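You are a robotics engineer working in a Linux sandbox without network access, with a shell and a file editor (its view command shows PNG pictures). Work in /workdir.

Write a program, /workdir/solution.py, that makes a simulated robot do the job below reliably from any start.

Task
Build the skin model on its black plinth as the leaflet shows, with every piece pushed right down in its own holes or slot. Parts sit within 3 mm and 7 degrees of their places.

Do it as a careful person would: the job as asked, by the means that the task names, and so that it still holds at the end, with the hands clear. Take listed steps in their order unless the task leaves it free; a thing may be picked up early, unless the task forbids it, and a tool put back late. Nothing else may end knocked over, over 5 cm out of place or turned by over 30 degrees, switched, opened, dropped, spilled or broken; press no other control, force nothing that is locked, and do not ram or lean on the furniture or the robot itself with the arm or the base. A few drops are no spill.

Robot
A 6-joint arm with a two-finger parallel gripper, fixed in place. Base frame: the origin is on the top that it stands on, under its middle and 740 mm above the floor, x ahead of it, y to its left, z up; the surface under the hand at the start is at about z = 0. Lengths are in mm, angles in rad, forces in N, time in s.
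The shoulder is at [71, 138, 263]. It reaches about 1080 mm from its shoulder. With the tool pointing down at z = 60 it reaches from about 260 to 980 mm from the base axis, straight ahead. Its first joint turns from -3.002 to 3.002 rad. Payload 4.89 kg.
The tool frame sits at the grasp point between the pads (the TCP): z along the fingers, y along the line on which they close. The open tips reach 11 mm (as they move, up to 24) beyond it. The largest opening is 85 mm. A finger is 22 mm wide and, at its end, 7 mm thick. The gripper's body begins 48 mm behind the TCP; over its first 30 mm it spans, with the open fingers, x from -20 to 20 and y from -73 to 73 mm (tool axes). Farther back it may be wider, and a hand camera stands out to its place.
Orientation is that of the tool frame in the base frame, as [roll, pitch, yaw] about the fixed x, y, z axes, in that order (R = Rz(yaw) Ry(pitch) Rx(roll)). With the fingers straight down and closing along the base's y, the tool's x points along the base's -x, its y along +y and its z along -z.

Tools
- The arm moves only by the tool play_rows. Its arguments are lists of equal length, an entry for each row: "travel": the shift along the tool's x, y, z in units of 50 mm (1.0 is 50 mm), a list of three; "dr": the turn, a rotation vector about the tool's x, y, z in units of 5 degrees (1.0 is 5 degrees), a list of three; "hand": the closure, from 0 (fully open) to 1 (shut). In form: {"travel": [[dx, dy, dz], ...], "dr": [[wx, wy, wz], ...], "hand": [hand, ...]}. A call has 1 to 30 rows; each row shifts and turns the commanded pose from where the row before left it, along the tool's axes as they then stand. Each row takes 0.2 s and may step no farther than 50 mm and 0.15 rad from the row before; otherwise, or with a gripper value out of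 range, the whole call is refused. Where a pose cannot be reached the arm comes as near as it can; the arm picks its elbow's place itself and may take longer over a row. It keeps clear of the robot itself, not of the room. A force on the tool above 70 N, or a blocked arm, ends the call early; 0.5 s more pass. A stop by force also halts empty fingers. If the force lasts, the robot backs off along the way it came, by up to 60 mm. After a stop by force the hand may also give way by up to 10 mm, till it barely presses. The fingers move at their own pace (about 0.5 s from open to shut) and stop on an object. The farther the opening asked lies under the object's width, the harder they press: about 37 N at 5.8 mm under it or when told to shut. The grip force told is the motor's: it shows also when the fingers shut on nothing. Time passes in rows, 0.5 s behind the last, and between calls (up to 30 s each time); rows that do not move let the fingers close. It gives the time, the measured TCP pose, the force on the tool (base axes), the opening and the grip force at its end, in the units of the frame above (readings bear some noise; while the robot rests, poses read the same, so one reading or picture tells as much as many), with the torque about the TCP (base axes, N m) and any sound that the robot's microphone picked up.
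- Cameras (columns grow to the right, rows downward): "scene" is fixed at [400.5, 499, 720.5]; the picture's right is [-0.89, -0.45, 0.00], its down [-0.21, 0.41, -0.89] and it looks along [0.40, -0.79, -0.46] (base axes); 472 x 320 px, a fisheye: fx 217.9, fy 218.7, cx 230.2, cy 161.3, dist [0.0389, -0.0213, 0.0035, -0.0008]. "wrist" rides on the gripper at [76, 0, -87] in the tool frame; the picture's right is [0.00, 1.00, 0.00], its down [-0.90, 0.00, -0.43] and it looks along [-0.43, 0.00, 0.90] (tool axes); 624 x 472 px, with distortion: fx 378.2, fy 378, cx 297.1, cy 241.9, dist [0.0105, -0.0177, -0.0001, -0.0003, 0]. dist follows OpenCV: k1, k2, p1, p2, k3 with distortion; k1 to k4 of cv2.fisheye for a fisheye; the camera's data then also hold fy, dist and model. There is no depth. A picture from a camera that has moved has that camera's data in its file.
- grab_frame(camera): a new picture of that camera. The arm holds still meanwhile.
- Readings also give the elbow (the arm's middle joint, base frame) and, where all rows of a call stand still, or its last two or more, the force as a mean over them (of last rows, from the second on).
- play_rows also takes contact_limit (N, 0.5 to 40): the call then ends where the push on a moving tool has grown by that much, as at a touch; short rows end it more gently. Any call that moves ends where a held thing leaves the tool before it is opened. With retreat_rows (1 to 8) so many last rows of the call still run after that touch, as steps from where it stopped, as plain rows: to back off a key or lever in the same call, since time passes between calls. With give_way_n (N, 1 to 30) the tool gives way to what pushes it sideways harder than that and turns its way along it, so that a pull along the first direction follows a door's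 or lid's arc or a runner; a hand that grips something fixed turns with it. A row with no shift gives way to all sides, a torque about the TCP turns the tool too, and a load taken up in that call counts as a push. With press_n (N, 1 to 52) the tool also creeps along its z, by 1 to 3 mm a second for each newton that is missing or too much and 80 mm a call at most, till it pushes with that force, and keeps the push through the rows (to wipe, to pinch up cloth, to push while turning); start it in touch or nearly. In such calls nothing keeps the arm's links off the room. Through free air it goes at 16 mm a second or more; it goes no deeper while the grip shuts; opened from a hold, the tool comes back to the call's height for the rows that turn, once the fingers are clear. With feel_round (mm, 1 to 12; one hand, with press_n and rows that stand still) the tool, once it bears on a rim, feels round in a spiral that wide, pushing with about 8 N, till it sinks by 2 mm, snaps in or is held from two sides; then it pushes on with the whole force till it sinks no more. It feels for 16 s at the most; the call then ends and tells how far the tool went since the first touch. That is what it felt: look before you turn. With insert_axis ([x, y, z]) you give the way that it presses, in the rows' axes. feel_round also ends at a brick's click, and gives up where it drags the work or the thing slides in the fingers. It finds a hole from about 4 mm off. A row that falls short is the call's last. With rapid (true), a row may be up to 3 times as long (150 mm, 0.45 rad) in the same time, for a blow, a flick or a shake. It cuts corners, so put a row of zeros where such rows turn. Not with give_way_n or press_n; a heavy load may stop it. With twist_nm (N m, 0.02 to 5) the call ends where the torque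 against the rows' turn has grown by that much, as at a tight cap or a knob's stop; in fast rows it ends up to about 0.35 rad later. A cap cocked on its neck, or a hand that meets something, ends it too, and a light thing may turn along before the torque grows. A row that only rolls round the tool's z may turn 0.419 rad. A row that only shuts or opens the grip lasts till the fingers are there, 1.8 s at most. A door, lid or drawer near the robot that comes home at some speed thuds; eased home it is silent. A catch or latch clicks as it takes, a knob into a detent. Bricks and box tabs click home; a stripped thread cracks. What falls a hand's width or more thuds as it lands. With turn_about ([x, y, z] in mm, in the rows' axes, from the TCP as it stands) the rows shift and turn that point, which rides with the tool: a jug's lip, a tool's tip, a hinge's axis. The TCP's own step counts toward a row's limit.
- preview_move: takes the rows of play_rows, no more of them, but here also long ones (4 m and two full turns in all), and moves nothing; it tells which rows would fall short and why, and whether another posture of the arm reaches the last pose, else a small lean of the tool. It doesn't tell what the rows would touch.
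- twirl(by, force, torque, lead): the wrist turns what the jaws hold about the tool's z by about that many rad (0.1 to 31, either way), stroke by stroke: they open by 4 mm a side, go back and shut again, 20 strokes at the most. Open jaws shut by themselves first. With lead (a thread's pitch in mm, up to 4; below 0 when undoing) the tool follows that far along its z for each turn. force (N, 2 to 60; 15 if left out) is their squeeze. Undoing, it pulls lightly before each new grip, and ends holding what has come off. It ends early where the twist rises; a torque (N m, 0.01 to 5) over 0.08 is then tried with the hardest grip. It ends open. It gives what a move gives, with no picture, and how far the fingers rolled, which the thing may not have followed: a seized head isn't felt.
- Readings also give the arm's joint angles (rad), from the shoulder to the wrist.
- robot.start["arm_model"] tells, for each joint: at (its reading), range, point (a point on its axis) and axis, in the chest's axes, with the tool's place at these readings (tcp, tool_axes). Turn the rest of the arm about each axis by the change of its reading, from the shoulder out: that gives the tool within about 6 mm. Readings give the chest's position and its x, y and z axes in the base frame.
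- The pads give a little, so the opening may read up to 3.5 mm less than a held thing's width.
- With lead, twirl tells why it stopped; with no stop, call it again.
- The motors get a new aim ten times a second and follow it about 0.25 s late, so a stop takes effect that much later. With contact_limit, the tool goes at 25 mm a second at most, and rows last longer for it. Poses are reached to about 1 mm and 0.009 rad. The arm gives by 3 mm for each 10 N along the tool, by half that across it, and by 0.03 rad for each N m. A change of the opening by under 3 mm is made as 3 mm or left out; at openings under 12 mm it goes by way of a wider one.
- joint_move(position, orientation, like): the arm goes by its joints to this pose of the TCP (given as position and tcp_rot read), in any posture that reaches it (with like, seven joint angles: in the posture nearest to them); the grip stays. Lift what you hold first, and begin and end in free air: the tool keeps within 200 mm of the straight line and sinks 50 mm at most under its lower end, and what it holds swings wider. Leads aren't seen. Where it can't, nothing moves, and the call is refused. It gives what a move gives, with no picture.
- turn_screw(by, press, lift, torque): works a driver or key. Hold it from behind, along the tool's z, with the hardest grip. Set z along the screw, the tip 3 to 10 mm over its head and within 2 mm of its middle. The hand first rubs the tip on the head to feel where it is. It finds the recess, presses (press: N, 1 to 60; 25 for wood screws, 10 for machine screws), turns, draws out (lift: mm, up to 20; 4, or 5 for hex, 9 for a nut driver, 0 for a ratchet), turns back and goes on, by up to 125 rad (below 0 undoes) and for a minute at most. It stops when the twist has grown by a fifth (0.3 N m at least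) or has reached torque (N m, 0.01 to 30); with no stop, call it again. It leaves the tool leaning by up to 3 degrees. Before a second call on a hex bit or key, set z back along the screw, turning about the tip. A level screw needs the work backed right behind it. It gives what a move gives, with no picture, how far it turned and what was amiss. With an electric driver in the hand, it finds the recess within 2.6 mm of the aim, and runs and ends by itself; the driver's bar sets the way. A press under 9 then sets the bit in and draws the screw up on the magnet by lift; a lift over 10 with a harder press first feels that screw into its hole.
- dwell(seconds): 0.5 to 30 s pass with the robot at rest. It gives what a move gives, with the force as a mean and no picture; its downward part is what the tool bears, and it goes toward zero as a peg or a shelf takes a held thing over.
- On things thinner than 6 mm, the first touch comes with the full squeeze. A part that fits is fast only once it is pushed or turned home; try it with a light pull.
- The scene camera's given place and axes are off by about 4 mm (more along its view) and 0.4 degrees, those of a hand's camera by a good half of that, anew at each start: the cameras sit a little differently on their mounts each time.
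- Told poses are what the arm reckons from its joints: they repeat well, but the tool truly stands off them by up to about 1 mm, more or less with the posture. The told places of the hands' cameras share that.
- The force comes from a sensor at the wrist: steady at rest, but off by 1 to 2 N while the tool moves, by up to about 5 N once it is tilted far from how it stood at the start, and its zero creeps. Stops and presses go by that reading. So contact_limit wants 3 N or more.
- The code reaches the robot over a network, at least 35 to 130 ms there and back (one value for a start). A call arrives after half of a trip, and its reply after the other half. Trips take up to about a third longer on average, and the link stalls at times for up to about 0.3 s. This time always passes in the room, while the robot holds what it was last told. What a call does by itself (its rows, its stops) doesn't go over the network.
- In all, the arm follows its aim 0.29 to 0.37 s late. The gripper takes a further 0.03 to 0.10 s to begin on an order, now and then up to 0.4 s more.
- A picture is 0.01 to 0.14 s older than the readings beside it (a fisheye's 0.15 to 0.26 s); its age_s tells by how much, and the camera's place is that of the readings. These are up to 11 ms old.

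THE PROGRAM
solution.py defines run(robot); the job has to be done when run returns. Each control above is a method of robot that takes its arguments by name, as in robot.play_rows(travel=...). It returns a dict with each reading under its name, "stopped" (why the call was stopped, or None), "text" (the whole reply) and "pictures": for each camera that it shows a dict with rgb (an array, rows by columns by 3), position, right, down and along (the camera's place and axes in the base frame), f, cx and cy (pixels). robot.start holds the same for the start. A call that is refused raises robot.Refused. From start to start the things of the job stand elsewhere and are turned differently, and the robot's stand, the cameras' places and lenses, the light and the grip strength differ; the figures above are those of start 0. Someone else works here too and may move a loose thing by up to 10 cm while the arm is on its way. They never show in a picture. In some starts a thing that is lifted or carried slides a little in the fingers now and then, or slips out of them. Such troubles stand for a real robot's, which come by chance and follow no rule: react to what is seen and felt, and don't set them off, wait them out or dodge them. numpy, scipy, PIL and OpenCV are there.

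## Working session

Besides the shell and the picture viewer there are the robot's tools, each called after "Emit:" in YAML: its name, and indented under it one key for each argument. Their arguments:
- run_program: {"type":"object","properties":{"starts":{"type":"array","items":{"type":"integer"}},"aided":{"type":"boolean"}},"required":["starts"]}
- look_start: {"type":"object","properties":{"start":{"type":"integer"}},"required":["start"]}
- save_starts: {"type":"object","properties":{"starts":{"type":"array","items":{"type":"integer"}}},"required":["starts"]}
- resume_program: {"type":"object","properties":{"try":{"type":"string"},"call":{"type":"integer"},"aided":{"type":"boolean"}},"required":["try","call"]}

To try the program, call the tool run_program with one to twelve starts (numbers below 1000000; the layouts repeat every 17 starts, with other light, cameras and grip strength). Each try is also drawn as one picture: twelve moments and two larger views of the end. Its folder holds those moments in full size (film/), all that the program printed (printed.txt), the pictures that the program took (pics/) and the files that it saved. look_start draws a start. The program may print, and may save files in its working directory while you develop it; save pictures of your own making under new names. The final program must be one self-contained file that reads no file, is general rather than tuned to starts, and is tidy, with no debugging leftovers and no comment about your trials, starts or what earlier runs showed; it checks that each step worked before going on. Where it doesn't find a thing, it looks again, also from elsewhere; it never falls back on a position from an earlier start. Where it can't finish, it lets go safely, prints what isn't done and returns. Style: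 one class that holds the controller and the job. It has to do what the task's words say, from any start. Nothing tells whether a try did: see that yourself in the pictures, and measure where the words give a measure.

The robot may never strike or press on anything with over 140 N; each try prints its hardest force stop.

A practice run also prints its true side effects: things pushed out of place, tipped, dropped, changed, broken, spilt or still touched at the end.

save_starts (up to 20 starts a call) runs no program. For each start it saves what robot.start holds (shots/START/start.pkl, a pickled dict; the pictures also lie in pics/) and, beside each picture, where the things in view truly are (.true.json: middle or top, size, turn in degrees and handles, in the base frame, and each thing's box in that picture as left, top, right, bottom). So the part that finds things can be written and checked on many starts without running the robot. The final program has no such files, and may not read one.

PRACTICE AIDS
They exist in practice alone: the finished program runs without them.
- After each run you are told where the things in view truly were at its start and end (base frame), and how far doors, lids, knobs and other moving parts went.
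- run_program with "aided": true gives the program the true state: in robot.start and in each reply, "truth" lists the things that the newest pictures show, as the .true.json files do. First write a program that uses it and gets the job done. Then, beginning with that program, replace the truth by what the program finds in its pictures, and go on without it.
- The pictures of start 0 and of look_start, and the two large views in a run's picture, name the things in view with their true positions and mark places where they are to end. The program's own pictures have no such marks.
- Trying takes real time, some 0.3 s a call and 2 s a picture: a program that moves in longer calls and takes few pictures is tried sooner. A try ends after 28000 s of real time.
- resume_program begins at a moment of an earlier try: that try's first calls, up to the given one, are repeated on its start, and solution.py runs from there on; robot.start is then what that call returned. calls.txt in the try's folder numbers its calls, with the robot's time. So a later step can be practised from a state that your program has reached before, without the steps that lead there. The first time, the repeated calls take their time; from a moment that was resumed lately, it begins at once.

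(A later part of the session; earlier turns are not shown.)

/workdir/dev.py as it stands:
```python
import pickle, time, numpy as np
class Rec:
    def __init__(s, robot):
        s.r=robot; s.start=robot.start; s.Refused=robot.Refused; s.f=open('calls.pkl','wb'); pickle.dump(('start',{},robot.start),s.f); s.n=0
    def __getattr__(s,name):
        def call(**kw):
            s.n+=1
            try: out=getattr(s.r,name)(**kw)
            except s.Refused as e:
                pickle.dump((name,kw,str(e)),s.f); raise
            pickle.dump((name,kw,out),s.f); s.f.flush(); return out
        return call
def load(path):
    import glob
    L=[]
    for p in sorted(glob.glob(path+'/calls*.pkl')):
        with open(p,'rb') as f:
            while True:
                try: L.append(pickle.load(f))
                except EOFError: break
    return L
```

```bash
cd /workdir && sed -n 150,323p skin.py | cut -c1-130
```

```text
    return Record(kind=kind, small=kind in ("plug", "vessel", "hair", "tab"), solids=solids, outlines=outlines,
                  probes=probes, grips=grips, symmetry=symmetry, colour=colour, entry=entry, points=points,
                  middle=(points.min(0) + points.max(0)) / 2, size=np.ptp(points, axis=0))


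def layer(colour, length, height, holes, entry):
    """A block with holes (x, y, radius) through it, those for the posts first."""
    body = box(0, 0, 0, height, length, 56)
    points = skin(body, 40.0)
    outlines = [outline(points[points @ face > (points @ face).max() - 0.1], "any", face=face, weight=0.5)
                for face in (X, -X, Y, -Y, Z, -Z)]
    outlines += [outline(lathe([(radius, z)], x, y), "shade", face=face)
                 for x, y, radius in holes for z, face in ((height, Z), (0, -Z))]
    probes = [("hole", np.array([(x, y, height) for x, y, _ in holes]), 0.6),
              (colour, patch(0, 0, height, length - 16, 36, 3, 7), 0.4),
              (colour, border(height, length + 24, 80), -0.2)]
    balance, grips = (holes[0][0] + holes[1][0]) / 4, []
    for (yaw, sign), roll in product(((0, 1), (180, -1)), (0, 90, 180, 270)):
        width, depth = (height, 56) if roll % 180 else (56, height)
        frame = body.frame @ pose(axes=turn(X, roll) @ turn(Z, yaw))
        contact = list(product(sign * np.arange(-70, 41, 2), np.arange(1, depth, 2) - depth / 2))
        for offset in (0, 20) if roll else (0, -10, 10, 20, 32):
            grips.append(grip(frame, width, contact, [(sign * (balance + offset), depth / 2)], range(-60, 61, 10),
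                              (9, 12, 16, 22), cost=(offset / 20) ** 2))
    return shape("layer", [body], outlines, probes, grips, 1, colour, entry)


def blob_probes(colour, ring):
    return [(colour, lathe([(4, 0)], count=6), 1.0), (colour, lathe([(ring, 0)], count=12), -0.8)]


def plug(colour, profile):
    """A round piece on a single peg."""
    top, radius = profile[-1][1], max(r for r, _ in profile)
    waist = [z for r, z in profile if r == radius]
    outlines = [outline(lathe(profile), colour, True), outline(lathe([(2.9, 0), (3.8, 1), (3.8, 12)]), colour, True)]
    spine = np.arange(waist[0], waist[-1] + 0.1, 0.5)
    foci = [(0, z) for z in np.linspace(waist[0] + 2, waist[-1] - 2, 2 if top < 30 else 3)]
    grips = [grip(pose(), 2 * radius, [(0, z) for z in spine], foci, range(-180, 180, 15), (2, 5, 8, 12), (-6, 0, 6))]
    return shape("plug", [rod(0, 0, 12, top, radius), rod(0, 0, 0, 12, 3.8)], outlines, blob_probes(colour, 32),
                 grips, 24, colour, 12.0)


TUBE = np.array([0, 0, 21.5])


def vessel(colour):
    lying = turn(X, 90)
    rail = box(0, 0, 12, 16, 10, 44)
    outlines = [outline(carry(pose(TUBE, lying), lathe([(7.5, -27), (7.5, 27)])), colour, True),
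                outline(corners(rail), colour, True)]
    outlines += [outline(lathe([(2, 0), (2.5, 1), (2.5, 12)], 0, y), colour, True) for y in (-14, 14)]
    solids = [rod(0, 0, -5.5, 48.5, 7.5, lying), rail, rod(0, -14, 0, 12, 2.6), rod(0, 14, 0, 12, 2.6)]
    grips = [grip(pose(), 54, lathe([(6, 0)])[:, :2] + (0, 21.5), [(0, 21.5)], range(-180, 180, 10), (-2, 1, 4, 7),
                  (-5, 0, 5)),
             grip(flat(0, 0, 0, 90), 15, [(x, 21.5) for x in range(-26, 27)], [(x, 21.5) for x in (-10, 0, 10)],
                  range(-45, 46, 15), (3, 6), cost=4.0)]
    return shape("vessel", solids, outlines, blob_probes(colour, 45), grips, 2, colour, 12.0)


def hair():
    outlines = [outline(lathe([(3.9, 13), (3.9, 72), (3.3, 89), (2.3, 99), (0.8, 106)]), "hair", True),
                outline(lathe([(2.5, 0), (4.2, 2.5), (4.2, 13)]), "root", True)]
    grips = [grip(pose(), 8, [(0, z) for z in range(56, 87)], [(0, 76)], range(-90, 91, 15), (2, 6, 11, 16),
                  (-8, -4, 0, 4, 8))]
    probes = [("hair", patch(0, 0, 0, 50, 0, 1, 9), 1.0), ("hair", patch(0, 0, 0, 50, 24, 2, 5), -1.6)]
    return shape("hair", [rod(0, 0, 0, 106, 4)], outlines, probes, grips, 24, "hair", 54.0)


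def tab(colour):
    solids = [box(0, 0, 15, 36, 46, 6), box(0, 0, 0, 15, 16, 6)]
    grips = [grip(flat(0, 0, 0, 90), 46, list(product((-2, 2), range(16, 36))), [(0, 27)], range(-90, 91, 10),
                  np.arange(-4.5, 9.1, 1.5), (-5, 0, 5)),
             grip(pose(), 6, list(product(range(-22, 23, 2), range(16, 36, 2))), [(0, 27)], range(-60, 61, 15), (2, 8),
                  cost=2.0),
             grip(pose(18 * Z, turn(X, 90)), 36, list(product(range(-8, 9), (-2, 2))), [(0, 0)], (0, -10, 10),
                  (-1.5, 0, 1.5), cost=6.0)]
    return shape("tab", solids, [outline(corners(solid), colour, True) for solid in solids],
                 blob_probes(f"{colour} speck", 40), grips, 2, colour, 12.0)


PLINTH_TOP, SLOT_TOP, POST_TOP = 18.0, 30.0, 99.0
SLOTS, SLOT_ROW = (-78.0, 12.0, 90.0), -45.0
POSTS, POST_ROW = (-113.0, -41.0), 35.0


def plinth():
    slab = box(0, 0, 0, PLINTH_TOP, 280, 125)
    solids = [slab] + [rod(x, POST_ROW, PLINTH_TOP, POST_TOP, 3.8) for x in POSTS]
    solids += [box(x, SLOT_ROW, PLINTH_TOP, SLOT_TOP, 26, 16) for x in SLOTS]
    outlines = [outline(corners(box(0, 0, -2, PLINTH_TOP - 1.5, 279, 124.2)), "shade", weight=0.4)]
    for x in SLOTS:
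        outlines += [outline(patch(x, SLOT_ROW, SLOT_TOP, 25.8, 16), "light", face=Z),
                     outline(patch(x, SLOT_ROW, SLOT_TOP, 17, 6.9), "shade", face=Z)]
    probes = [("grey", patch(0, 10, 12, 260, 85, 4, 8), 0.4), ("grey", patch(0, -45, 12, 260, 24, 2, 4), 0.2),
              ("grey", border(12, 305, 150), -0.4), ("glint", np.array([(x, SLOT_ROW, SLOT_TOP) for x in SLOTS]), 0.4)]
    return shape("plinth", solids, outlines, probes)


def tray_solids(length, width):
    solids = [box(0, 0, 0, 4, length, width)]
    solids += [box(0, side * (width / 2 - 2), 0, 14, length, 4) for side in (-1, 1)]
    return solids + [box(side * (length / 2 - 2), 0, 0, 14, 4, width) for side in (-1, 1)]


def tray_outline(length, width, colour):
    rim = [lathe([(10, 2), (10, 13)], x, y, 12) for x, y, _ in patch(0, 0, 0, length - 21, width - 21)]
    return outline(np.vstack(rim), colour)


RACKS = {"hair": [(x, 75, 4) for x in (-70, -35, 0)], "tab": [(x, 32, 4) for x in (-70, -5, 60)]}


def parts_tray():
    racks = [box(0, -15, 4, 18, 180, 36), box(58.5, -72, 4, 18.5, 75, 56), box(-35, 75, 4, 36, 110, 30)]
    solids = tray_solids(220, 220) + racks + [box(x, y, 4, 15, 27, 16.5) for x, y, _ in RACKS["tab"]]
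    outlines = [tray_outline(220, 220, "teal")] + [outline(corners(rack), "grey") for rack in racks]
    probes = [("teal", patch(-45, -70, 10, 90, 50, 3, 4), 0.4), ("teal", patch(65, 78, 10, 60, 36, 2, 3), 0.3),
              ("teal", border(10, 208, 208), 0.3), ("teal", border(10, 250, 250), -0.4),
              ("teal", np.vstack([patch(0, -15, 18, 160, 16, 2, 5), patch(58, -72, 18, 50, 36)]), -0.4)]
    return shape("tray", solids, outlines, probes)


def layer_tray():
    probes = [("grey", border(10, 268, 238, 9), 1.0), ("grey", border(10, 304, 274, 9), -1.0)]
    probes += [("pink", patch(0, 0, 44, 150, 36, 3, 6), 0.5), ("yellow", patch(0, 83, 34, 220, 36, 3, 8), 0.3)]
    return shape("tray", tray_solids(280, 250), [tray_outline(280, 250, "grey")], probes)


def leaflet():
    board = box(0, -19.5, -20, 285, 420, 4, turn(X, -29.7))
    solids = [board, box(0, 10, 0, 4, 420, 175)]
    solids += [box(x, y, 0, top, 4, 40) for x in (-126, 126) for y, top in ((-20, 130), (20, 160), (65, 120))]
    probes = [("white", carry(board.frame, patch(0, 0, h, 390, 0, 1, 9)), 0.25) for h in (-138, -50, 50, 138)]
    probes += [("print", carry(board.frame, patch(0, 0, h, 360, 0, 1, 9)), 0.4) for h in (-100, 0, 100)]
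    probes += [("white", patch(0, -115, 0, 390, 0, 1, 9), -0.4)]
    probes += [("white", carry(board.frame, patch(0, 0, h, 460, 0, 1, 2)), -0.2) for h in (-138, 0, 138)]
    grips = [grip(board.frame @ flat(0, 0, 0, yaw), 4, list(product(range(-99, 100, 3), range(110, 152, 3))),
                  [(x, 152.5) for x in (0, -40, 40, -80, 80)], (0, -20, 20), (22,)) for yaw in (0, 180)]
    return shape("leaflet", solids, [outline(corners(board), "white")], probes, grips)


def catalogue():
    """The shape of each thing, by name."""
    def holes(middle, *rows):
        return [(x - middle, y, radius) for xs, y, radius in rows for x in xs]

    posts, hairs, glands = (POSTS, 14, 4.2), ((-105, -78, -51), -13, 4.6), ((-7, 35), -13, 4.1)
    shapes = {
        "leaflet": leaflet(), "plinth": plinth(), "parts tray": parts_tray(), "layer tray": layer_tray(),
        "fat layer": layer("yellow", 250, 30, holes(0, posts, ((75, 108), 14, 3.1), ((75, 108), -14, 3.1)), 81.0),
        "dermis layer": layer("pink", 175, 40, holes(-37.5, posts, hairs, glands, ((14,), 11, 4.1)), 51.0),
        "epidermis layer": layer("beige", 95, 14, holes(-77.5, posts, hairs, ((-77,), 14, 4.1)), 11.0),
        "artery": vessel("red"), "vein": vessel("blue"),
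        "nerve ending": plug("green", [(8.4, 12), (8.4, 34), (7.3, 36.6), (5, 38.4), (1, 39)]),
        "oil gland": plug("orange", [(6, 12), (8.2, 14.5), (8.2, 33.3), (6.5, 35.8), (3, 36)]),
        "sweat gland": plug("purple", [(8.1, 12.5), (8.1, 33.2), (6, 36), (2.5, 38)]),
        "mole": plug("brown", [(8.5, 12), (8.5, 20.5), (7.3, 23), (4, 24.6), (1, 25)]),
        "epidermis tab": tab("beige"), "dermis tab": tab("pink"), "fat tab": tab("yellow")}
    return shapes | dict.fromkeys(STEPS[5], hair())


# The leaflet's steps. Each piece has a carrier, and the place of its foot in the carrier's frame.
STEPS = [
    {"fat layer": ("plinth", (0, POST_ROW - 14, PLINTH_TOP))},
    {"dermis layer": ("plinth", (-37.5, POST_ROW - 14, PLINTH_TOP + 30))},
    {"epidermis layer": ("plinth", (-77.5, POST_ROW - 14, PLINTH_TOP + 70))},
    {"artery": ("fat layer", (75, 0, 18)), "vein": ("fat layer", (108, 0, 18))},
    {"mole": ("epidermis layer", (0.5, 14, 2)), "oil gland": ("dermis layer", (30.5, -13, 28)),
     "nerve ending": ("dermis layer", (51.5, 11, 28)), "sweat gland": ("dermis layer", (72.5, -13, 28))},
    {"first hair": ("epidermis layer", (-27.5, -13, -40)), "second hair": ("epidermis layer", (-0.5, -13, -40)),
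     "third hair": ("epidermis layer", (26.5, -13, -40))},
    {name: ("plinth", (x, SLOT_ROW, PLINTH_TOP)) for name, x in zip(("epidermis tab", "dermis tab", "fat tab"), SLOTS)}]
SEATS = {name: seat for step in STEPS for name, seat in step.items()}
```

```bash
cd /workdir && sed -n 1025,1250p skin.py
```

```text
FIXTURES = ["parts tray", "plinth", "layer tray", "leaflet"]
LAYERS = ["fat layer", "dermis layer", "epidermis layer"]
SMALL = [name for name in SEATS if name not in LAYERS]
DENSITY = 7.5e-6  # weight of a piece, in N per cubic mm of its bounding box


class SkinModelBuilder:
    """Drives the arm, keeps track of where everything is, and builds the model.

    A step that does not work out raises RuntimeError; the piece is then looked for and tried again.
    """

    def __init__(self, robot):
        self.robot = robot
        self.shapes = catalogue()
        self.grasps = {name: grasps_of(form) for name, form in self.shapes.items() if form.grips}
        self.poses, self.since, self.lost, self.built = {}, {}, {}, []
        self.views, self.mount = [], np.eye(4)
        self.held, self.closure, self.leaflet_home = None, 0.0, None
        self.read(robot.start)
        self.aim = self.last_stop = self.tool

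    # ------------------------------------------------------------ what is where

    def solids(self, *without):
        return [solid for name, frame in self.poses.items() if name not in without
                for solid in solids_at(self.shapes[name], frame)]

    def span(self, leaflet):
        """The base angles that keep the shoulder off the leaflet, were it at this pose."""
        edge = skin(self.shapes["leaflet"].solids[0], 10.0)
        edge = edge[edge[:, 2] > ROOT[2] - 75]
        return base_span(carry(leaflet, edge), joints_for(self.tool[None])[0][0, 0])

    def room(self, *without):
        guarded = "leaflet" in self.poses
        load = carry(self.held.pose, self.shapes[self.held.name].points) if self.held else NO_LOAD
        return Record(solids=FURNITURE + self.solids(*without), gap=round(self.gap), load=load,
                      span=self.span(self.poses["leaflet"]) if guarded else (-np.pi, np.pi))

    def seat(self, name):
        carrier, place = SEATS[name]
        return self.poses[carrier] @ pose(place)

    def middle(self, name):
        return carry(self.poses[name], self.shapes[name].middle)

    def set_pose(self, name, frame):
        """Notes a thing's pose; the plinth and what is built on it move as one."""
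        model = ["plinth"] + self.built
        if self.built and name in model and name not in SMALL:
            change = frame @ inverse(self.poses[name])
            self.poses.update({piece: change @ self.poses[piece] for piece in model})
        self.poses[name] = frame

    # ------------------------------------------------------------ moving

    def read(self, reply):
        self.tool = pose(reply["position"], Rotation.from_euler("xyz", reply["tcp_rot"]).as_matrix())
        self.gap = float(reply["finger_gap"])
        self.force = np.array(reply["contact_force"], float)
        self.pull = -reply.get("mean force", self.force)[2]

    def play(self, poses, **options):
        """Sends poses as rows. Gives whether they all ran."""
        for first in range(0, len(poses), 30):
            chunk = poses[first:first + 30]
            rows = [inverse(a) @ b for a, b in zip([self.aim] + chunk, chunk)]
            reply = self.robot.play_rows(travel=[(row[:3, 3] / 50).tolist() for row in rows],
                                         dr=[np.degrees(twist(np.eye(4), row) / 5).tolist() for row in rows],
                                         hand=[self.closure] * len(rows), **options)
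            self.read(reply)
            astray = np.linalg.norm(chunk[-1][:3, 3] - self.tool[:3, 3]) > 8
            ran = not (reply["stopped"] or astray or np.linalg.norm(twist(self.tool, chunk[-1])) > 0.06)
            self.aim = chunk[-1] if ran else self.tool
            if self.held and self.closure == 1 and self.gap < 0.4 * self.held.gap:
                self.note_drop()
            if not ran:
                return False
        return True

    def note_drop(self):
        name, self.held = self.held.name, None
        self.lost[name] = self.tool[:3, 3] * (1, 1, 0)
        raise RuntimeError(f"the {name} slipped out of the fingers")

    def move(self, legs, step=46.0, **options):
        """Follows legs of poses, with a short halt after each. Gives whether the arm got there."""
        poses = [self.aim]
        for leg in legs:
            steps = paced(poses[-1:] + leg, step)
            poses += steps + steps[-1:]
        ran = self.play(poses[1:], **options)
        if np.linalg.norm(self.aim[:3, 3] - self.tool[:3, 3]) > 1.8:
            self.aim = self.tool
        return ran

    def reach(self, goals):
        """Goes to the first of some poses that has a free way. Gives whether the arm got there."""
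        room = self.room()
        if np.isinf(path_margin([self.aim], room)):
            self.move([[self.last_stop]], 7.0, contact_limit=10)
        legs = next(filter(None, (plan_route(self.aim, goal, room) for goal in goals)), None)
        if legs is None or not self.move(legs):
            return False
        self.last_stop = legs[-1][-1]
        return True

    def travel(self, goal):
        if not self.reach([goal]):
            raise RuntimeError("the arm's way is not free")

    def settle(self, goal):
        """Goes straight to a nearby pose and trims off what the arm misses it by."""
        self.move([[goal]], 12.0)
        for _ in range(3):
            shift, rotation = goal[:3, 3] - self.tool[:3, 3], twist(self.tool, goal)
            if np.linalg.norm(shift[:2]) < 0.55 and np.linalg.norm(rotation) < 0.009:
                break
            self.play([stepped(self.aim, 0.6 * shift, 0.6 * rotation, self.aim[:3, 3])] * 2)

    def rise(self, height):
        self.move([[moved(self.aim, height * Z)]], 14.0)

    def lower(self, height, limit=5.0):
        """Goes down to a height of the tool, or till something is touched. Gives the height left."""
        depth = max(self.tool[2, 3] - height, 0.5)
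        self.play(paced([self.aim, moved(self.aim, -depth * Z)], 4.0), contact_limit=limit)
        return self.tool[2, 3] - height

    def press(self, force, shift=0 * X, **options):
        """Pushes straight down with a force, perhaps going sideways meanwhile, then eases off."""
        down = self.aim[:3, :3].T @ -Z
        rows = [self.aim] * 5 + paced([self.aim, moved(self.aim, shift)], 3.0)
        self.play(rows, press_n=force, insert_axis=down.tolist(), **options)
        self.aim = self.tool
        self.play([moved(self.aim, max(self.force[2], 0) / 2.6 * Z)] * 2)
        self.aim = self.tool

    def weigh(self):
        """The downward pull on the tool at rest."""
        self.play([self.aim] * 5)
        return self.pull

    def set_gap(self, gap):
        self.closure = float(np.clip(1 - gap / OPEN, 0, 1))
        self.play([self.aim] * 2)

    # ------------------------------------------------------------ looking

    def snap(self):
        view = make_view(self.robot.grab_frame(camera="wrist")["pictures"]["wrist"], self.tool, self.gap, self.mount)
        if self.held:
            view.load = solids_at(self.shapes[self.held.name], self.tool @ self.held.pose)
        for old in self.views[:-8]:
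            old.maps.clear()
        view.number = len(self.views)
        self.views.append(view)
        return view

    def look(self, points, distance, slant, count, without=()):
        """Takes pictures of some points from different sides."""
        views = []
        for _ in range(count):
            earlier = [view.tool for view in views]
            if self.reach(plan_views(points, distance, slant, self.aim, earlier, self.solids(*without), self.room())):
                views.append(self.snap())
        return views

    def best_views(self, name, count):
        """The nearest pictures that show a thing where it lies now."""
        middle = self.middle(name)
        views = [view for view in self.views[self.since[name]:]
                 if np.all(np.abs(project(view, middle) - view.centre) < 0.9 * view.centre)]
        return sorted(views, key=lambda view: np.linalg.norm(view.camera[:3, 3] - middle))[:count]

    def blockers(self, name, frame):
        """The solids that may hide a thing at this pose."""
        if name != "plinth" or not self.built:
            return self.solids(name)
        change = frame @ inverse(self.poses[name])
        riding = [solid for piece in self.built for solid in solids_at(self.shapes[piece], change @ self.poses[piece])]
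        return self.solids(name, *self.built) + riding

    def refit(self, name, frame, views, slack=2.0, reaches=(6, 4, 3, 2, 2)):
        """Fits a thing near a pose; slack is how far off that pose may be."""
        form, expected = self.shapes[name], frame
        if form.small:
            spread = (slack, slack, slack, 3 * slack, 3 * slack, 0.1 if form.symmetry > 2 else 3 * slack)
        elif name in LAYERS and name not in self.built:
            spread = (slack, slack, slack, slack / 2, slack / 2, slack / 2)
        else:
            spread = (slack, slack, 0.4, 0.05, 0.05, slack / 3)
            expected = flat(*frame[:2, 3], self.seat(name)[2, 3] if name in LAYERS else 0.0, heading(frame))
        return fit(form, frame, views, self.blockers(name, frame), spread, reaches, frame[:3, :3], expected)

    def at_rest(self, name, result, views):
        """The same fit with the piece standing or lying squarely, where the pictures bear that out."""
        form, frame = self.shapes[name], result.pose
        axis = frame[:3, {"tab": 1, "layer": np.abs(frame[2, :3]).argmax()}.get(form.kind, 2)]
        rests = (0, 180) if form.kind == "tab" else RESTS.get(form.kind, ())
        excess = min((angle_between(axis, Z) - rest for rest in rests), key=abs, default=90)
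        if abs(excess) > (15 if form.small else 2):
            return result
        frame = stepped(frame, 0, unit(np.cross(axis, Z)) * np.radians(excess), carry(frame, form.middle))
        drop = height_over_floor(carry(frame, form.points), [TABLE] + self.solids(name))
        on_floor = form.kind in ("tab", "hair") and abs(drop) < 6
        yaw = 0.1 if form.symmetry > 2 and abs(frame[2, 2]) > 0.9 else 3.0
        square = fit(form, moved(frame, -drop * on_floor * Z), views, self.blockers(name, frame),
                     (2, 2, 0.1 if on_floor else 2, 0.03, 0.03, yaw), (6, 4, 3, 2, 2))
        return square if square.match > result.match - (0.1 if on_floor else 0.035) else result

    def oddness(self, name, frame):
        """By how much a piece at this pose would sink into things, float over them or be off balance."""
        form = self.shapes[name]
        points = carry(frame, form.points)
        gaps = clearance(points, 0, [TABLE] + self.solids(name))
        if frame[2, 2] > 0.97 and points[:, 2].min() > 0:
            gaps = np.where(form.points[:, 2] <= form.entry, np.maximum(gaps, 0), gaps)
        support = cv2.convexHull(points[gaps < max(gaps.min(), 0) + 3, :2].astype(np.float32))
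        overhang = -cv2.pointPolygonTest(support, carry(frame, form.middle)[:2].tolist(), True)
        return max(abs(gaps.min()) - 2, 0) + np.clip(overhang - 3, 0, 4) / 2

    def starts(self, name, views, centre, radius):
        """Rough poses at which a thing might be."""
```

```bash
cd /workdir && sed -n 1250,1545p skin.py
```

```text
        """Rough poses at which a thing might be."""
        form, strayed = self.shapes[name], name in self.since
        others = [other for other in self.poses if other in SEATS and other != name and form.small
                  and (self.shapes[other].small or self.shapes[other].colour == form.colour)]
        covers = [carry(self.poses[other], self.shapes[other].points) for other in others]
        if "leaflet" in self.poses and name != "leaflet":
            covers.append(carry(self.poses["leaflet"], self.shapes["leaflet"].outlines[0].points))
        for piece in self.built[:len(LAYERS)] if name == "plinth" else ():
            length, _, height = self.shapes[piece].size
            bare_top = patch(length / 2 - 40, 0, height, 60, 40, 3, 4) + SEATS[piece][1]
            form = changed(form, probes=form.probes + [(self.shapes[piece].colour, bare_top, 0.3)])
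        floors = range(4, 112 if strayed else 40, 8) if name in SEATS else (0,)
        count = 10 if strayed and form.kind == "tab" else 3 if form.small else 7
        places = spot(form, views, centre, radius, covers, floors, count)
        places = [place for score, place in places if score > max(0.12, 0.6 * places[0][0])]
        if form.small:
            shifts = (-14, 0, 14) if form.kind == "hair" else (0,)
            blobs = [blob(form, views, place[:3, 3], covers) for place in places]
            if name in self.poses:
                blobs += [(self.middle(name) + step, self.poses[name][:3, 2]) for step in lathe([(10, 0)], count=6)]
            frames = [pose(middle + shift * long_axis - axes @ form.middle, axes) for middle, long_axis in blobs
                      for axes, shift in product(resting_axes(form, long_axis), shifts)]
            frames += [self.poses["parts tray"] @ pose(place) for place in RACKS.get(form.kind, ())]
        elif name in LAYERS and strayed:
            lying = [pose((form.size[2] - np.abs(axes[2, 1:]) @ form.size[1:] / 2) * Z - axes @ form.middle, axes)
                     for axes in resting_axes(form)]
            frames = [place @ rest for place, rest in product(places[:3], lying)]
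            middles = [(*blob(form, views, place[:3, 3], covers)[0][:2], form.size[0] / 2 + 2) for place in places[:1]]
            frames += [pose(middle - axes @ form.middle, axes) for middle, axes in product(middles, ON_END)]
        else:
            frames = [place @ flat(0, 0, 0, yaw) for place, yaw in product(places, (0, 180))]
        if strayed and name in SEATS and SEATS[name][0] in self.poses:
            frames.append(self.seat(name))
        return frames + ([self.poses[name]] if name in self.poses else [])

    def worth(self, name, views, result):
        """How believable a fit is; not at all where another piece of its size is known or seen to be."""
        peers = [other for other in (SMALL if name in SMALL else LAYERS) if other != name and other in self.poses]
        taken = [solid for other in peers for solid in solids_at(self.shapes[other], self.poses[other])]
        if name in SEATS and clearance(carry(result.pose, self.shapes[name].middle), 2, taken) < 0:
            return 0.0
        if wrong_tint(self.shapes[name], result.pose, views, self.solids(name)):
            return 0.0
        oddness = self.oddness(name, result.pose) if name in SMALL else 0.0
        return result.match * result.seen / (result.seen + 20) - 0.03 * oddness

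    def search(self, name, views, centre, radius, rival=0.0):
        """Seeks a thing in the pictures, and notes its pose if it is found with a match better than a rival one."""
        worth, strayed = partial(self.worth, name, views), name in SEATS and name in self.since
        rough = [self.refit(name, frame, views, 8.0, (11, 7, 4)) for frame in self.starts(name, views, centre, radius)]
        fine = [self.refit(name, result.pose, views, 5.0) for result in sorted(rough, key=worth)[-6:]]
        best = max((self.at_rest(name, result, views) for result in fine), key=worth, default=None)
        if best is not None and name in LAYERS and strayed:
            middle = pose(self.shapes[name].middle)
            turned = [best.pose @ middle @ pose(axes=turn(axis, 180)) @ inverse(middle) for axis in (X, Y, Z)]
            best = max([best] + [self.refit(name, frame, views) for frame in turned],
                       key=lambda result: evidence(result) + 8 * result.pose[2, 2])
        least = 0.25 if name == "parts tray" else 0.48 if strayed or name in FIXTURES else 0.36
        if best is None or worth(best) < least or best.match < rival + 0.08:
            return False
        self.set_pose(name, best.pose)
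        self.since[name] = views[0].number
        self.lost.pop(name, None)
        return True

    def confirm(self, name, fresh, slack=2.0):
        """Refines a thing's pose with new pictures. Gives how well they show it there, or zero if they do not."""
        frame = self.poses[name]
        rolls = (0, 40, -40, 81, -81) if self.shapes[name].kind == "vessel" and len(fresh) > 1 else (0,)
        starts = [stepped(frame, 0, np.radians(roll) * frame[:3, 1], carry(frame, TUBE)) for roll in rolls]
        if name not in SMALL:
            starts.append(self.refit(name, frame, fresh, 5.0, (14, 9, 6)).pose)
        fits = [self.refit(name, start, fresh, slack) for start in starts]
        best = int(np.argmax([evidence(result) - 8 * bool(number) for number, result in enumerate(fits)]))
        result, views, match = fits[best], fresh, fits[best].match
        if result.seen < 10 or match < (0.45 if name == "leaflet" else 0.55):
            return 0.0
        if wrong_tint(self.shapes[name], result.pose, fresh, self.solids(name)):
            return 0.0
        if name != "plinth" and name not in self.built:
            both = fresh + [view for view in self.best_views(name, 4) if view.number < fresh[0].number][:3]
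            joint = self.refit(name, starts[best], both, slack)
            if np.dot(joint.matches[:len(fresh)], joint.counts[:len(fresh)]) > 0.8 * match * result.seen:
                result, views = joint, both
            else:
                self.since[name] = fresh[0].number
        self.set_pose(name, self.at_rest(name, result, views).pose)
        return match

    def height_over_seat(self, name, views):
        """How far the pictures show a piece proud of its seat; infinite if it does not stand in line with its holes."""
        form, seat, blockers = self.shapes[name], self.seat(name), self.solids(name)
        offset = self.middle(name) - carry(seat, form.middle)
        if np.linalg.norm(offset[:2]) > 20:
            return np.inf
        spread = (2, 2, 4, 0.5, 0.5, 0.1 if form.symmetry > 2 else 1.5)
        upright = max((fit(form, moved(seat, shift), views, blockers, spread) for shift in (0 * Z, offset)),
                      key=evidence)
        free = self.refit(name, self.poses[name], views)
        miss = (upright.pose - seat)[:3, 3]
        if upright.match < 0.55 or evidence(upright) < 0.6 * evidence(free) or np.hypot(*miss[:2]) > 6 or miss[2] < -5:
            return np.inf
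        self.poses[name] = upright.pose
        return miss[2]

    def follow_tray(self, views):
        """Sees whether the parts tray has been moved; the pieces in it have then gone along."""
        before = self.poses["parts tray"]
        rival = self.refit("parts tray", before, views, 0.1, (2,)).match
        if self.search("parts tray", views, before[:3, 3], 120, rival + 0.1):
            for name in set(SMALL) & set(self.poses) - set(self.built):
                if np.all(np.abs(carry(inverse(before), self.middle(name))) < self.shapes["parts tray"].size[0] / 2):
                    self.poses[name] = self.poses["parts tray"] @ inverse(before) @ self.poses[name]
                    self.since[name] = views[0].number

    def find(self, name):
        """Seeks a thing anew: first round its last place, then farther and farther over the table."""
        known = name if name in self.poses else "parts tray" if name in SMALL else "layer tray"
        centre = self.lost.setdefault(name, self.middle(known) * (1, 1, 0))
        if self.held and self.held.name in LAYERS:
            raise RuntimeError(f"the {name} cannot be seen past the {self.held.name}")
        if not self.held:
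            self.set_gap(OPEN)
        ring = [centre + turn(Z, yaw) @ X * 280 for yaw in range(0, 360, 60)]
        for spot_at in [centre, centre] + ring + [self.middle(other) * (1, 1, 0) for other in FIXTURES[:3]]:
            views = self.look((spot_at + 20 * Z)[None], 380, 22, 3, [name])
            if views and name in SMALL and np.linalg.norm(self.middle("parts tray") - spot_at) < 160:
                self.follow_tray(views)
            if views and self.search(name, views, spot_at, 220):
                return
        raise LookupError(f"the {name} is nowhere to be seen")

    def locate(self, name, count=2):
        """Makes sure of a thing's pose from close by. Gives the pictures."""
        form = self.shapes[name]
        for _ in range(4):
            if name in self.poses and name not in self.lost:
                points = carry(self.poses[name], np.vstack([part.points for part in form.outlines]))
                views = self.look(points, 200 + 0.4 * form.size.max(), 38 if form.small else 25, count, [name])
                match = self.confirm(name, views, 2.0 if name in SEATS else 4.0) if views else 0.0
                if form.small and 0 < match < 0.75:
                    self.search(name, views, self.middle(name), 30, match)
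                if match:
                    return views
            self.find(name)
            if name == "epidermis layer":
                self.read_print(name)
        raise RuntimeError(f"the {name} cannot be made out")

    def read_print(self, name):
        """Tells from its printed sides which way up the epidermis is, as its holes look alike from both faces."""
        form, views = self.shapes[name], []
        for _ in range(3):
            views += self.look(carry(self.poses[name], form.points), 230, 55, 2, [name])
            balance = scallop_balance(self.poses[name], views, self.solids(name)) if self.confirm(name, views) else 0.0
            if balance < -1:
                self.poses[name] = self.poses[name] @ pose(2 * form.middle, turn(Y, 180))
            if abs(balance) > 1:
                return

    def survey(self):
        """Finds the large things from high up; at first the arm's base rests, as the leaflet may be in its way."""
        base = np.degrees(joints_for(self.tool[None])[0][0, 0])
        self.rise(max(420 - self.tool[2, 3], 1))
        for swing in (0, 35, -35):
            facing = turn(Z, base + swing)
            for yaw, lean in ((130, 15), (70, 10), (35, 30), (0, 0), (-35, 30), (-70, 10), (-120, 15)):
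                axes = facing @ turn(Z, yaw) @ turn(Y, -lean) @ DOWN
                if self.reach([pose(ROOT + facing @ (370, SIDE, 537) + HAND * axes[:, 2], axes)]):
                    self.snap()
            for name in FIXTURES:
                if name not in self.poses and self.search(name, self.views, 350 * X, 900):
                    self.calibrate(list(self.poses))
            for name in FIXTURES:
                if name not in self.poses and "leaflet" in self.poses:
                    likeliest = spot(self.shapes[name], self.views, 350 * X, 900, [], (0,), 1)[0][1][:3, 3]
                    views = self.look(likeliest[None], 420, 20, 3)
                    if views:
                        self.search(name, views, likeliest, 200)
            if len(self.poses) == len(FIXTURES):
                return
        raise RuntimeError("the plinth, the trays and the leaflet are not all in sight")

    def calibrate(self, names):
        """Learns how the camera sits on the hand from pictures of the same things from several sides."""
        trust = 1 / np.r_[[2.5] * 3, [0.005] * 3]
        for reach in (8, 6, 4, 3, 2, 2, 2):
            blocks = [np.c_[np.diag(trust), np.zeros((6, 6 * len(names)))]]
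            values = [-trust * np.r_[self.mount[:3, 3], twist(np.eye(4), self.mount)]]
            for number, name in enumerate(names):
                form, frame = self.shapes[name], self.poses[name]
                rows, wanted = prior_equations(form, frame, level(frame), (9, 9, 3, 0.1, 0.1, 5), np.eye(3))
                equations = [(rows, np.zeros((6, 6)), wanted)]
                equations += [edge_equations(view, form, frame, self.solids(name), reach)[:3] for view in self.views]
                for by_shape, by_camera, wanted in equations:
                    blocks.append(np.c_[by_camera, np.kron(np.eye(len(names))[number], by_shape)])
                    values.append(wanted)
            steps = np.linalg.lstsq(np.vstack(blocks), np.concatenate(values), rcond=None)[0].reshape(-1, 6)
            self.mount = self.mount @ stepped(np.eye(4), steps[0, :3], steps[0, 3:], np.zeros(3))
            for name, step in zip(names, steps[1:]):
                self.poses[name] = stepped(self.poses[name], step[:3], step[3:], self.middle(name))
            for view in self.views:
                view.camera = view.told @ self.mount
        for view in self.views:
            view.maps.clear()
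        for name in filter(self.poses.__contains__, FIXTURES):
            self.poses[name] = self.refit(name, self.poses[name], self.best_views(name, 5), 4.0).pose

    def study_tray(self, tray, names, distance, count):
        """Takes a closer look at a tray, and seeks the named things in and round it."""
        views = self.look(carry(self.poses[tray], border(25, 180, 180)), distance, 25, count, [tray])
        for name in names if views else []:
            self.search(name, views, self.middle(tray), 40 if name == tray else 300)

    def study_neighbours(self, name):
        """Looks again at the loose pieces round one, as they may have been moved."""
        centre = self.middle(name)
        views = self.look(centre[None], 260, 30, 3, [name])
        for other in (LAYERS if name in LAYERS else SMALL) if views else ():
            if other not in self.built and not (other in self.poses and self.confirm(other, views)):
                self.search(other, views, centre, self.shapes[other].size.max() + 40)

    # ------------------------------------------------------------ handling

    def widest_gap(self, tool, width, room):
        """The widest opening round a thing from which the fingers can close without meeting its neighbours."""
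        gap = width + PLAY
        for wider in width + np.array([9, 12, 16]):
            if margins(tool[None], changed(room, gap=wider, load=NO_LOAD)).min() < 2.5:
                break
            gap = wider
        return gap

    def grasp(self, name, plan):
        """Closes the fingers on a thing with the planned grasp."""
        tool = self.poses[name] @ plan.pick
        self.set_gap(self.widest_gap(tool, plan.width, self.room(name)))
        self.travel(moved(tool, 45 * Z))
        planned, view = tool, self.snap()
        hidden = len(edge_points(view, self.shapes[name], self.poses[name], self.solids(name))[0]) < 15
        seen = hidden or self.confirm(name, [view])
        tool = self.poses[name] @ plan.pick
        if not seen or np.linalg.norm((tool - planned)[:3, 3]) > 4 or np.linalg.norm(twist(tool, planned)) > 0.14:
            if not seen:
                self.lost[name] = self.middle(name) * (1, 1, 0)
                shun(self.grasps[name], plan.number)
            raise RuntimeError(f"the {name} does not lie as it seemed to")
        self.settle(moved(tool, 30 * Z))
        opening, pull = self.gap, self.weigh() + DENSITY * self.shapes[name].size.prod()
        blocked = self.lower(tool[2, 3]) > (4 if name in LAYERS else 2)
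        if not blocked:
            self.set_gap(0)
        if blocked or not 0.75 * plan.width - 2 < self.gap < plan.width + 1.5:
            self.set_gap(opening)
            self.rise(45)
            shun(self.grasps[name], plan.number)
            self.study_neighbours(name)
            raise RuntimeError(f"the fingers missed the {name}")
        source = self.poses.pop(name)
        miss = inverse(self.tool) @ source @ plan.pick
        miss = pose(miss[:3, 3] * (1, 0, 1), turn(Y, np.degrees(twist(np.eye(4), miss)[1])))
        self.held = Record(name=name, pose=miss @ inverse(plan.pick), spin=plan.place @ inverse(plan.pick),
                           gap=self.gap, width=plan.width, pull=pull)

    def lift(self):
        """Raises the held piece till it is free of what it stood on or in. If that hangs on, it is rocked loose."""
        name, start, room, heights = self.held.name, self.aim, self.room(), np.arange(12, 93, 4)
        gaps = [clearance(carry(moved(start, height * Z), room.load), 0, room.solids, 10.0).min() for height in heights]
        for angle in (0, 7, -7, 14, -14):
            rocked = stepped(start, 0, np.radians(angle) * start[:3, 1], (start @ self.held.pose)[:3, 3])
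            if angle:
                self.move([[rocked]], 7.0, contact_limit=10)
            for height in (7, heights[np.argmax(gaps)]):
                self.move([[moved(rocked, height * Z)]], 12.0)
                if self.weigh() > self.held.pull + 2:
                    break
            else:
                return
            self.move([[start]], 7.0)
        self.release()
        raise RuntimeError(f"the {name} is caught on something")

    def tool_for(self, frame):
        """The tool pose that has the held piece at this pose."""
        return frame @ self.held.spin @ inverse(self.held.pose)

    def check_hold(self, view, doubt):
        """Sees whether the piece has sunk or swivelled between the pads; in doubt, weaker signs of that will do."""
        form, frame, across = self.shapes[self.held.name], view.tool @ self.held.pose, view.tool[:3, 1]
        points = carry(self.held.pose, form.points)
        pinched = (np.abs(points[:, 0]) < 14) & (points[:, 2] < tip_reach(self.gap))
        gripped = changed(form, middle=form.points[pinched].mean(0)) if pinched.any() else form
        up = unit(Z - across * across[2])
        view.load, axes = [], np.c_[np.cross(across, up), across, up]
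        kept = fit(gripped, frame, [view], [], (0.5, 0.3, 0.5, 0.2, 0.4, 0.2), (5, 3, 2, 2), axes)
        likely = (0, 40, -40, 80, -80) if form.kind == "vessel" else (0,)
```

```bash
cd /workdir && cat off.py; cat mkdev.sh; ls src; cat src/*trailer* 2>/dev/null | head -100; ls runs/036_start1056/pics | tail -8; ls runs/035_start1041
```

```text
from skin import *
import pickle,time
from PIL import Image
np.set_printoptions(suppress=True,linewidth=200,precision=2)
def tool_of(l): return pose(l['position'],Rotation.from_euler('xyz',l['tcp_rot']).as_matrix())
def views_of(run,mount=np.eye(4)):
    log=pickle.load(open(f'/workdir/runs/{run}/log.pkl','rb'))
    return [make_view(l['pic'],tool_of(l['last']),l['last']['finger_gap'],mount) for l in log],log
def draw(view,items,scale=2,crop=None,size=110,blockers=()):
    im=cv2.resize((255*rgb_of(view)**0.75).astype(np.uint8),None,fx=scale,fy=scale,interpolation=cv2.INTER_CUBIC)
    e=cv2.resize(open_map(view),None,fx=scale,fy=scale); im[(e>.2)&(e<.8)]=(0,120,255)
    for form,T in items:
        P,n,k=edge_points(view,form,T,list(blockers))
        if len(P)<1: continue
        uv=project(view,P); off,ok=edge_offsets(view,form,uv,n,k,2)
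        for u,o,g in zip(uv,off,ok): cv2.circle(im,tuple(np.round((u+.5)*scale-.5).astype(int).tolist()),1,(255,255,255) if g and abs(o)<1.4 else (255,0,255),-1)
    if crop is not None:
        c=(project(view,np.array(crop,float))*scale).astype(int); s=size*scale//2
        im=np.pad(im,((2*s,2*s),(2*s,2*s),(0,0))); c=np.clip(c,-s,[624*scale+s,472*scale+s])+2*s; im=im[c[1]-s:c[1]+s,c[0]-s:c[0]+s]
    return im[::-1,::-1]
def sheet(L,cols,name='/workdir/v/a.png'):
    L=list(L)
    while len(L)%cols: L.append(L[0]*0)
    Image.fromarray(np.vstack([np.hstack(L[i:i+cols]) for i in range(0,len(L),cols)])).save(name)
def desc(form,T): return f"{np.round(carry(T,form.middle),1)} yaw {heading(T):.1f} tilt {angle_between(T[:3,2],Z):.1f}"
import json
def truth_of(s):
    out=[]
    for c in ('scene','wrist'):
        T=json.load(open(f'/workdir/shots/{s}/pics/000_{c}.true.json'))
        T=T if isinstance(T,list) else T['things']
        out+=[t for t in T if not any(o['name']==t['name'] and np.allclose(o['centre'],t['centre'],atol=3) for o in out)]
    return out
import dev
def run_views(run):
    L=dev.load('/workdir/runs/'+run); st=pickle.load(open(f'/workdir/runs/{run}/state.pkl','rb')); V=[]; last=L[0][2]
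    for i,(n,kw,o) in enumerate(L):
        if n=='grab_frame':
            if kw['camera']=='wrist':
                v=make_view(o['pictures']['wrist'],tool_of(last),last['finger_gap'],st['mount']); v.call=i; v.truth=o.get('truth'); V.append(v)
        elif isinstance(o,dict) and 'position' in o: last=o
    return V,st,L
TN={'skin model plinth':'plinth','skin model leaflet':'leaflet','model artery':'artery','model vein':'vein','model mole':'mole','model oil gland':'oil gland','model sweat gland':'sweat gland','model nerve ending':'nerve ending','epidermis name tab':'epidermis tab','dermis name tab':'dermis tab','fat name tab':'fat tab'}
def latest_truth(L,upto=None):
    T={}
    for n,kw,o in L[:upto]:
        if isinstance(o,dict) and o.get('truth') and n in('start','grab_frame'):
            hairs=[t for t in o['truth'] if t['name']=='model hair']
            for t in o['truth']:
                if t['name']!='model hair': T[TN.get(t['name'],t['name'])]=t
            if len(hairs)==3 or 'hairs' not in T: T['hairs']=hairs
    return T
def builder(run,upto=None):
    V,st,L=run_views(run)
    class R: start=L[0][2]
    b=SkinModelBuilder(R); b.views=[v for v in V if upto is None or v.call<=upto]; b.mount=st['mount']; b.poses=st['poses']; b.since={n:0 for n in b.poses}; b.built=st['built']
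    return b,L
def stater(run,start=None):
    st=pickle.load(open(f'/workdir/runs/{run}/state.pkl','rb')); s=int(run.split('start')[1])%17
    class R: start=pickle.load(open(f'/workdir/shots/{s}/start.pkl','rb')); Refused=KeyError
    b=SkinModelBuilder(R); b.mount=st['mount']; b.poses=st['poses']; b.since={n:0 for n in b.poses}; b.built=st['built']
    return b
def plan_png(b,centre,size=260,extra=(),path='/workdir/v/a.png',px=640):
    im=np.full((px,px,3),255,np.uint8); k=px/size
    S=[(s,(0,0,0)) for s in b.solids()]+[(s,(255,0,0)) for s in extra]
    for s,c in S:
        P=skin(s,6)[:,:2]-centre[:2]; uv=np.c_[px/2-P[:,1]*k,px/2-P[:,0]*k].astype(np.int32)
        cv2.polylines(im,[cv2.convexHull(uv)],True,c,1)
    for n in b.poses:
        p=b.middle(n)[:2]-centre[:2]; cv2.putText(im,n[:8],(int(px/2-p[1]*k),int(px/2-p[0]*k)),0,.4,(0,0,255))
    if path: Image.fromarray(im).save(path)
    return im
def crop(v,p,mm,px=300,gam=.75):
    p=np.array(p,float); c=project(v,p); k=v.focal[0]/((p-v.camera[:3,3])@v.camera[:3,2]); s=px/(mm*k)
    up=project(v,p+5*Z)-c; a=np.degrees(np.arctan2(up[0],-up[1]))
    M=cv2.getRotationMatrix2D(tuple(c.tolist()),a,s); M[:,2]+=px/2-c
    return cv2.warpAffine((255*rgb_of(v)**gam).astype(np.uint8),M,(px,px),flags=cv2.INTER_CUBIC),M
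def rgb_of(v): return smooth(v)
def overlay(v,p,mm,form,T,blockers=(),px=300):
    im,M=crop(v,p,mm,px); P,n,k=edge_points(v,form,T,list(blockers))
    if len(P):
        uv=project(v,P); off,ok=edge_offsets(v,form,uv,n,k,2)
        for u,o,g in zip(uv,off,ok): cv2.circle(im,tuple(np.round(M@np.r_[u,1]).astype(int).tolist()),1,(255,255,255) if g and abs(o)<1.4 else (255,0,255),-1)
    return im
def frames(run):
    """(call, view, state) for each picture, with the state at the last attempt before it"""
    L=dev.load('/workdir/runs/'+run); st=pickle.load(open(f'/workdir/runs/{run}/states.pkl','rb')); last=L[0][2]; out=[]
    mount=st[max(st)]['mount']
    for i,(n,kw,o) in enumerate(L):
        if n=='grab_frame':
            v=make_view(o['pictures']['wrist'],tool_of(last),last['finger_gap'],mount); v.call=i; v.truth=o.get('truth'); v.number=len(out); out.append(v)
        elif isinstance(o,dict) and 'position' in o: last=o
    return out,st,L[0][2]
def restore(st,call,start):
    class R: Refused=KeyError
    R.start=start; b=SkinModelBuilder(R); s=dict(st[max(c for c in st if c<=call)]); s.pop('step'); vars(b).update(s); b.poses=dict(b.poses); b.since=dict.fromkeys(b.poses,0); return b
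cd /workdir; cat src/[a-z]_*.py > skin.py; cat skin.py trailer.py > solution.py; python3 -c "import solution" ; wc -l skin.py
a_geometry.py
b_shapes.py
c_arm.py
d_vision.py
e_planning.py
f_job.py
591_wrist.json
591_wrist.png
601_wrist.json
601_wrist.png
603_wrist.json
603_wrist.png
606_wrist.json
606_wrist.png
calls.txt
calls00.pkl
calls01.pkl
calls02.pkl
calls03.pkl
calls04.pkl
dev.txt
film
film.png
pics
printed.txt
solution.py
state.pkl
states.pkl
```

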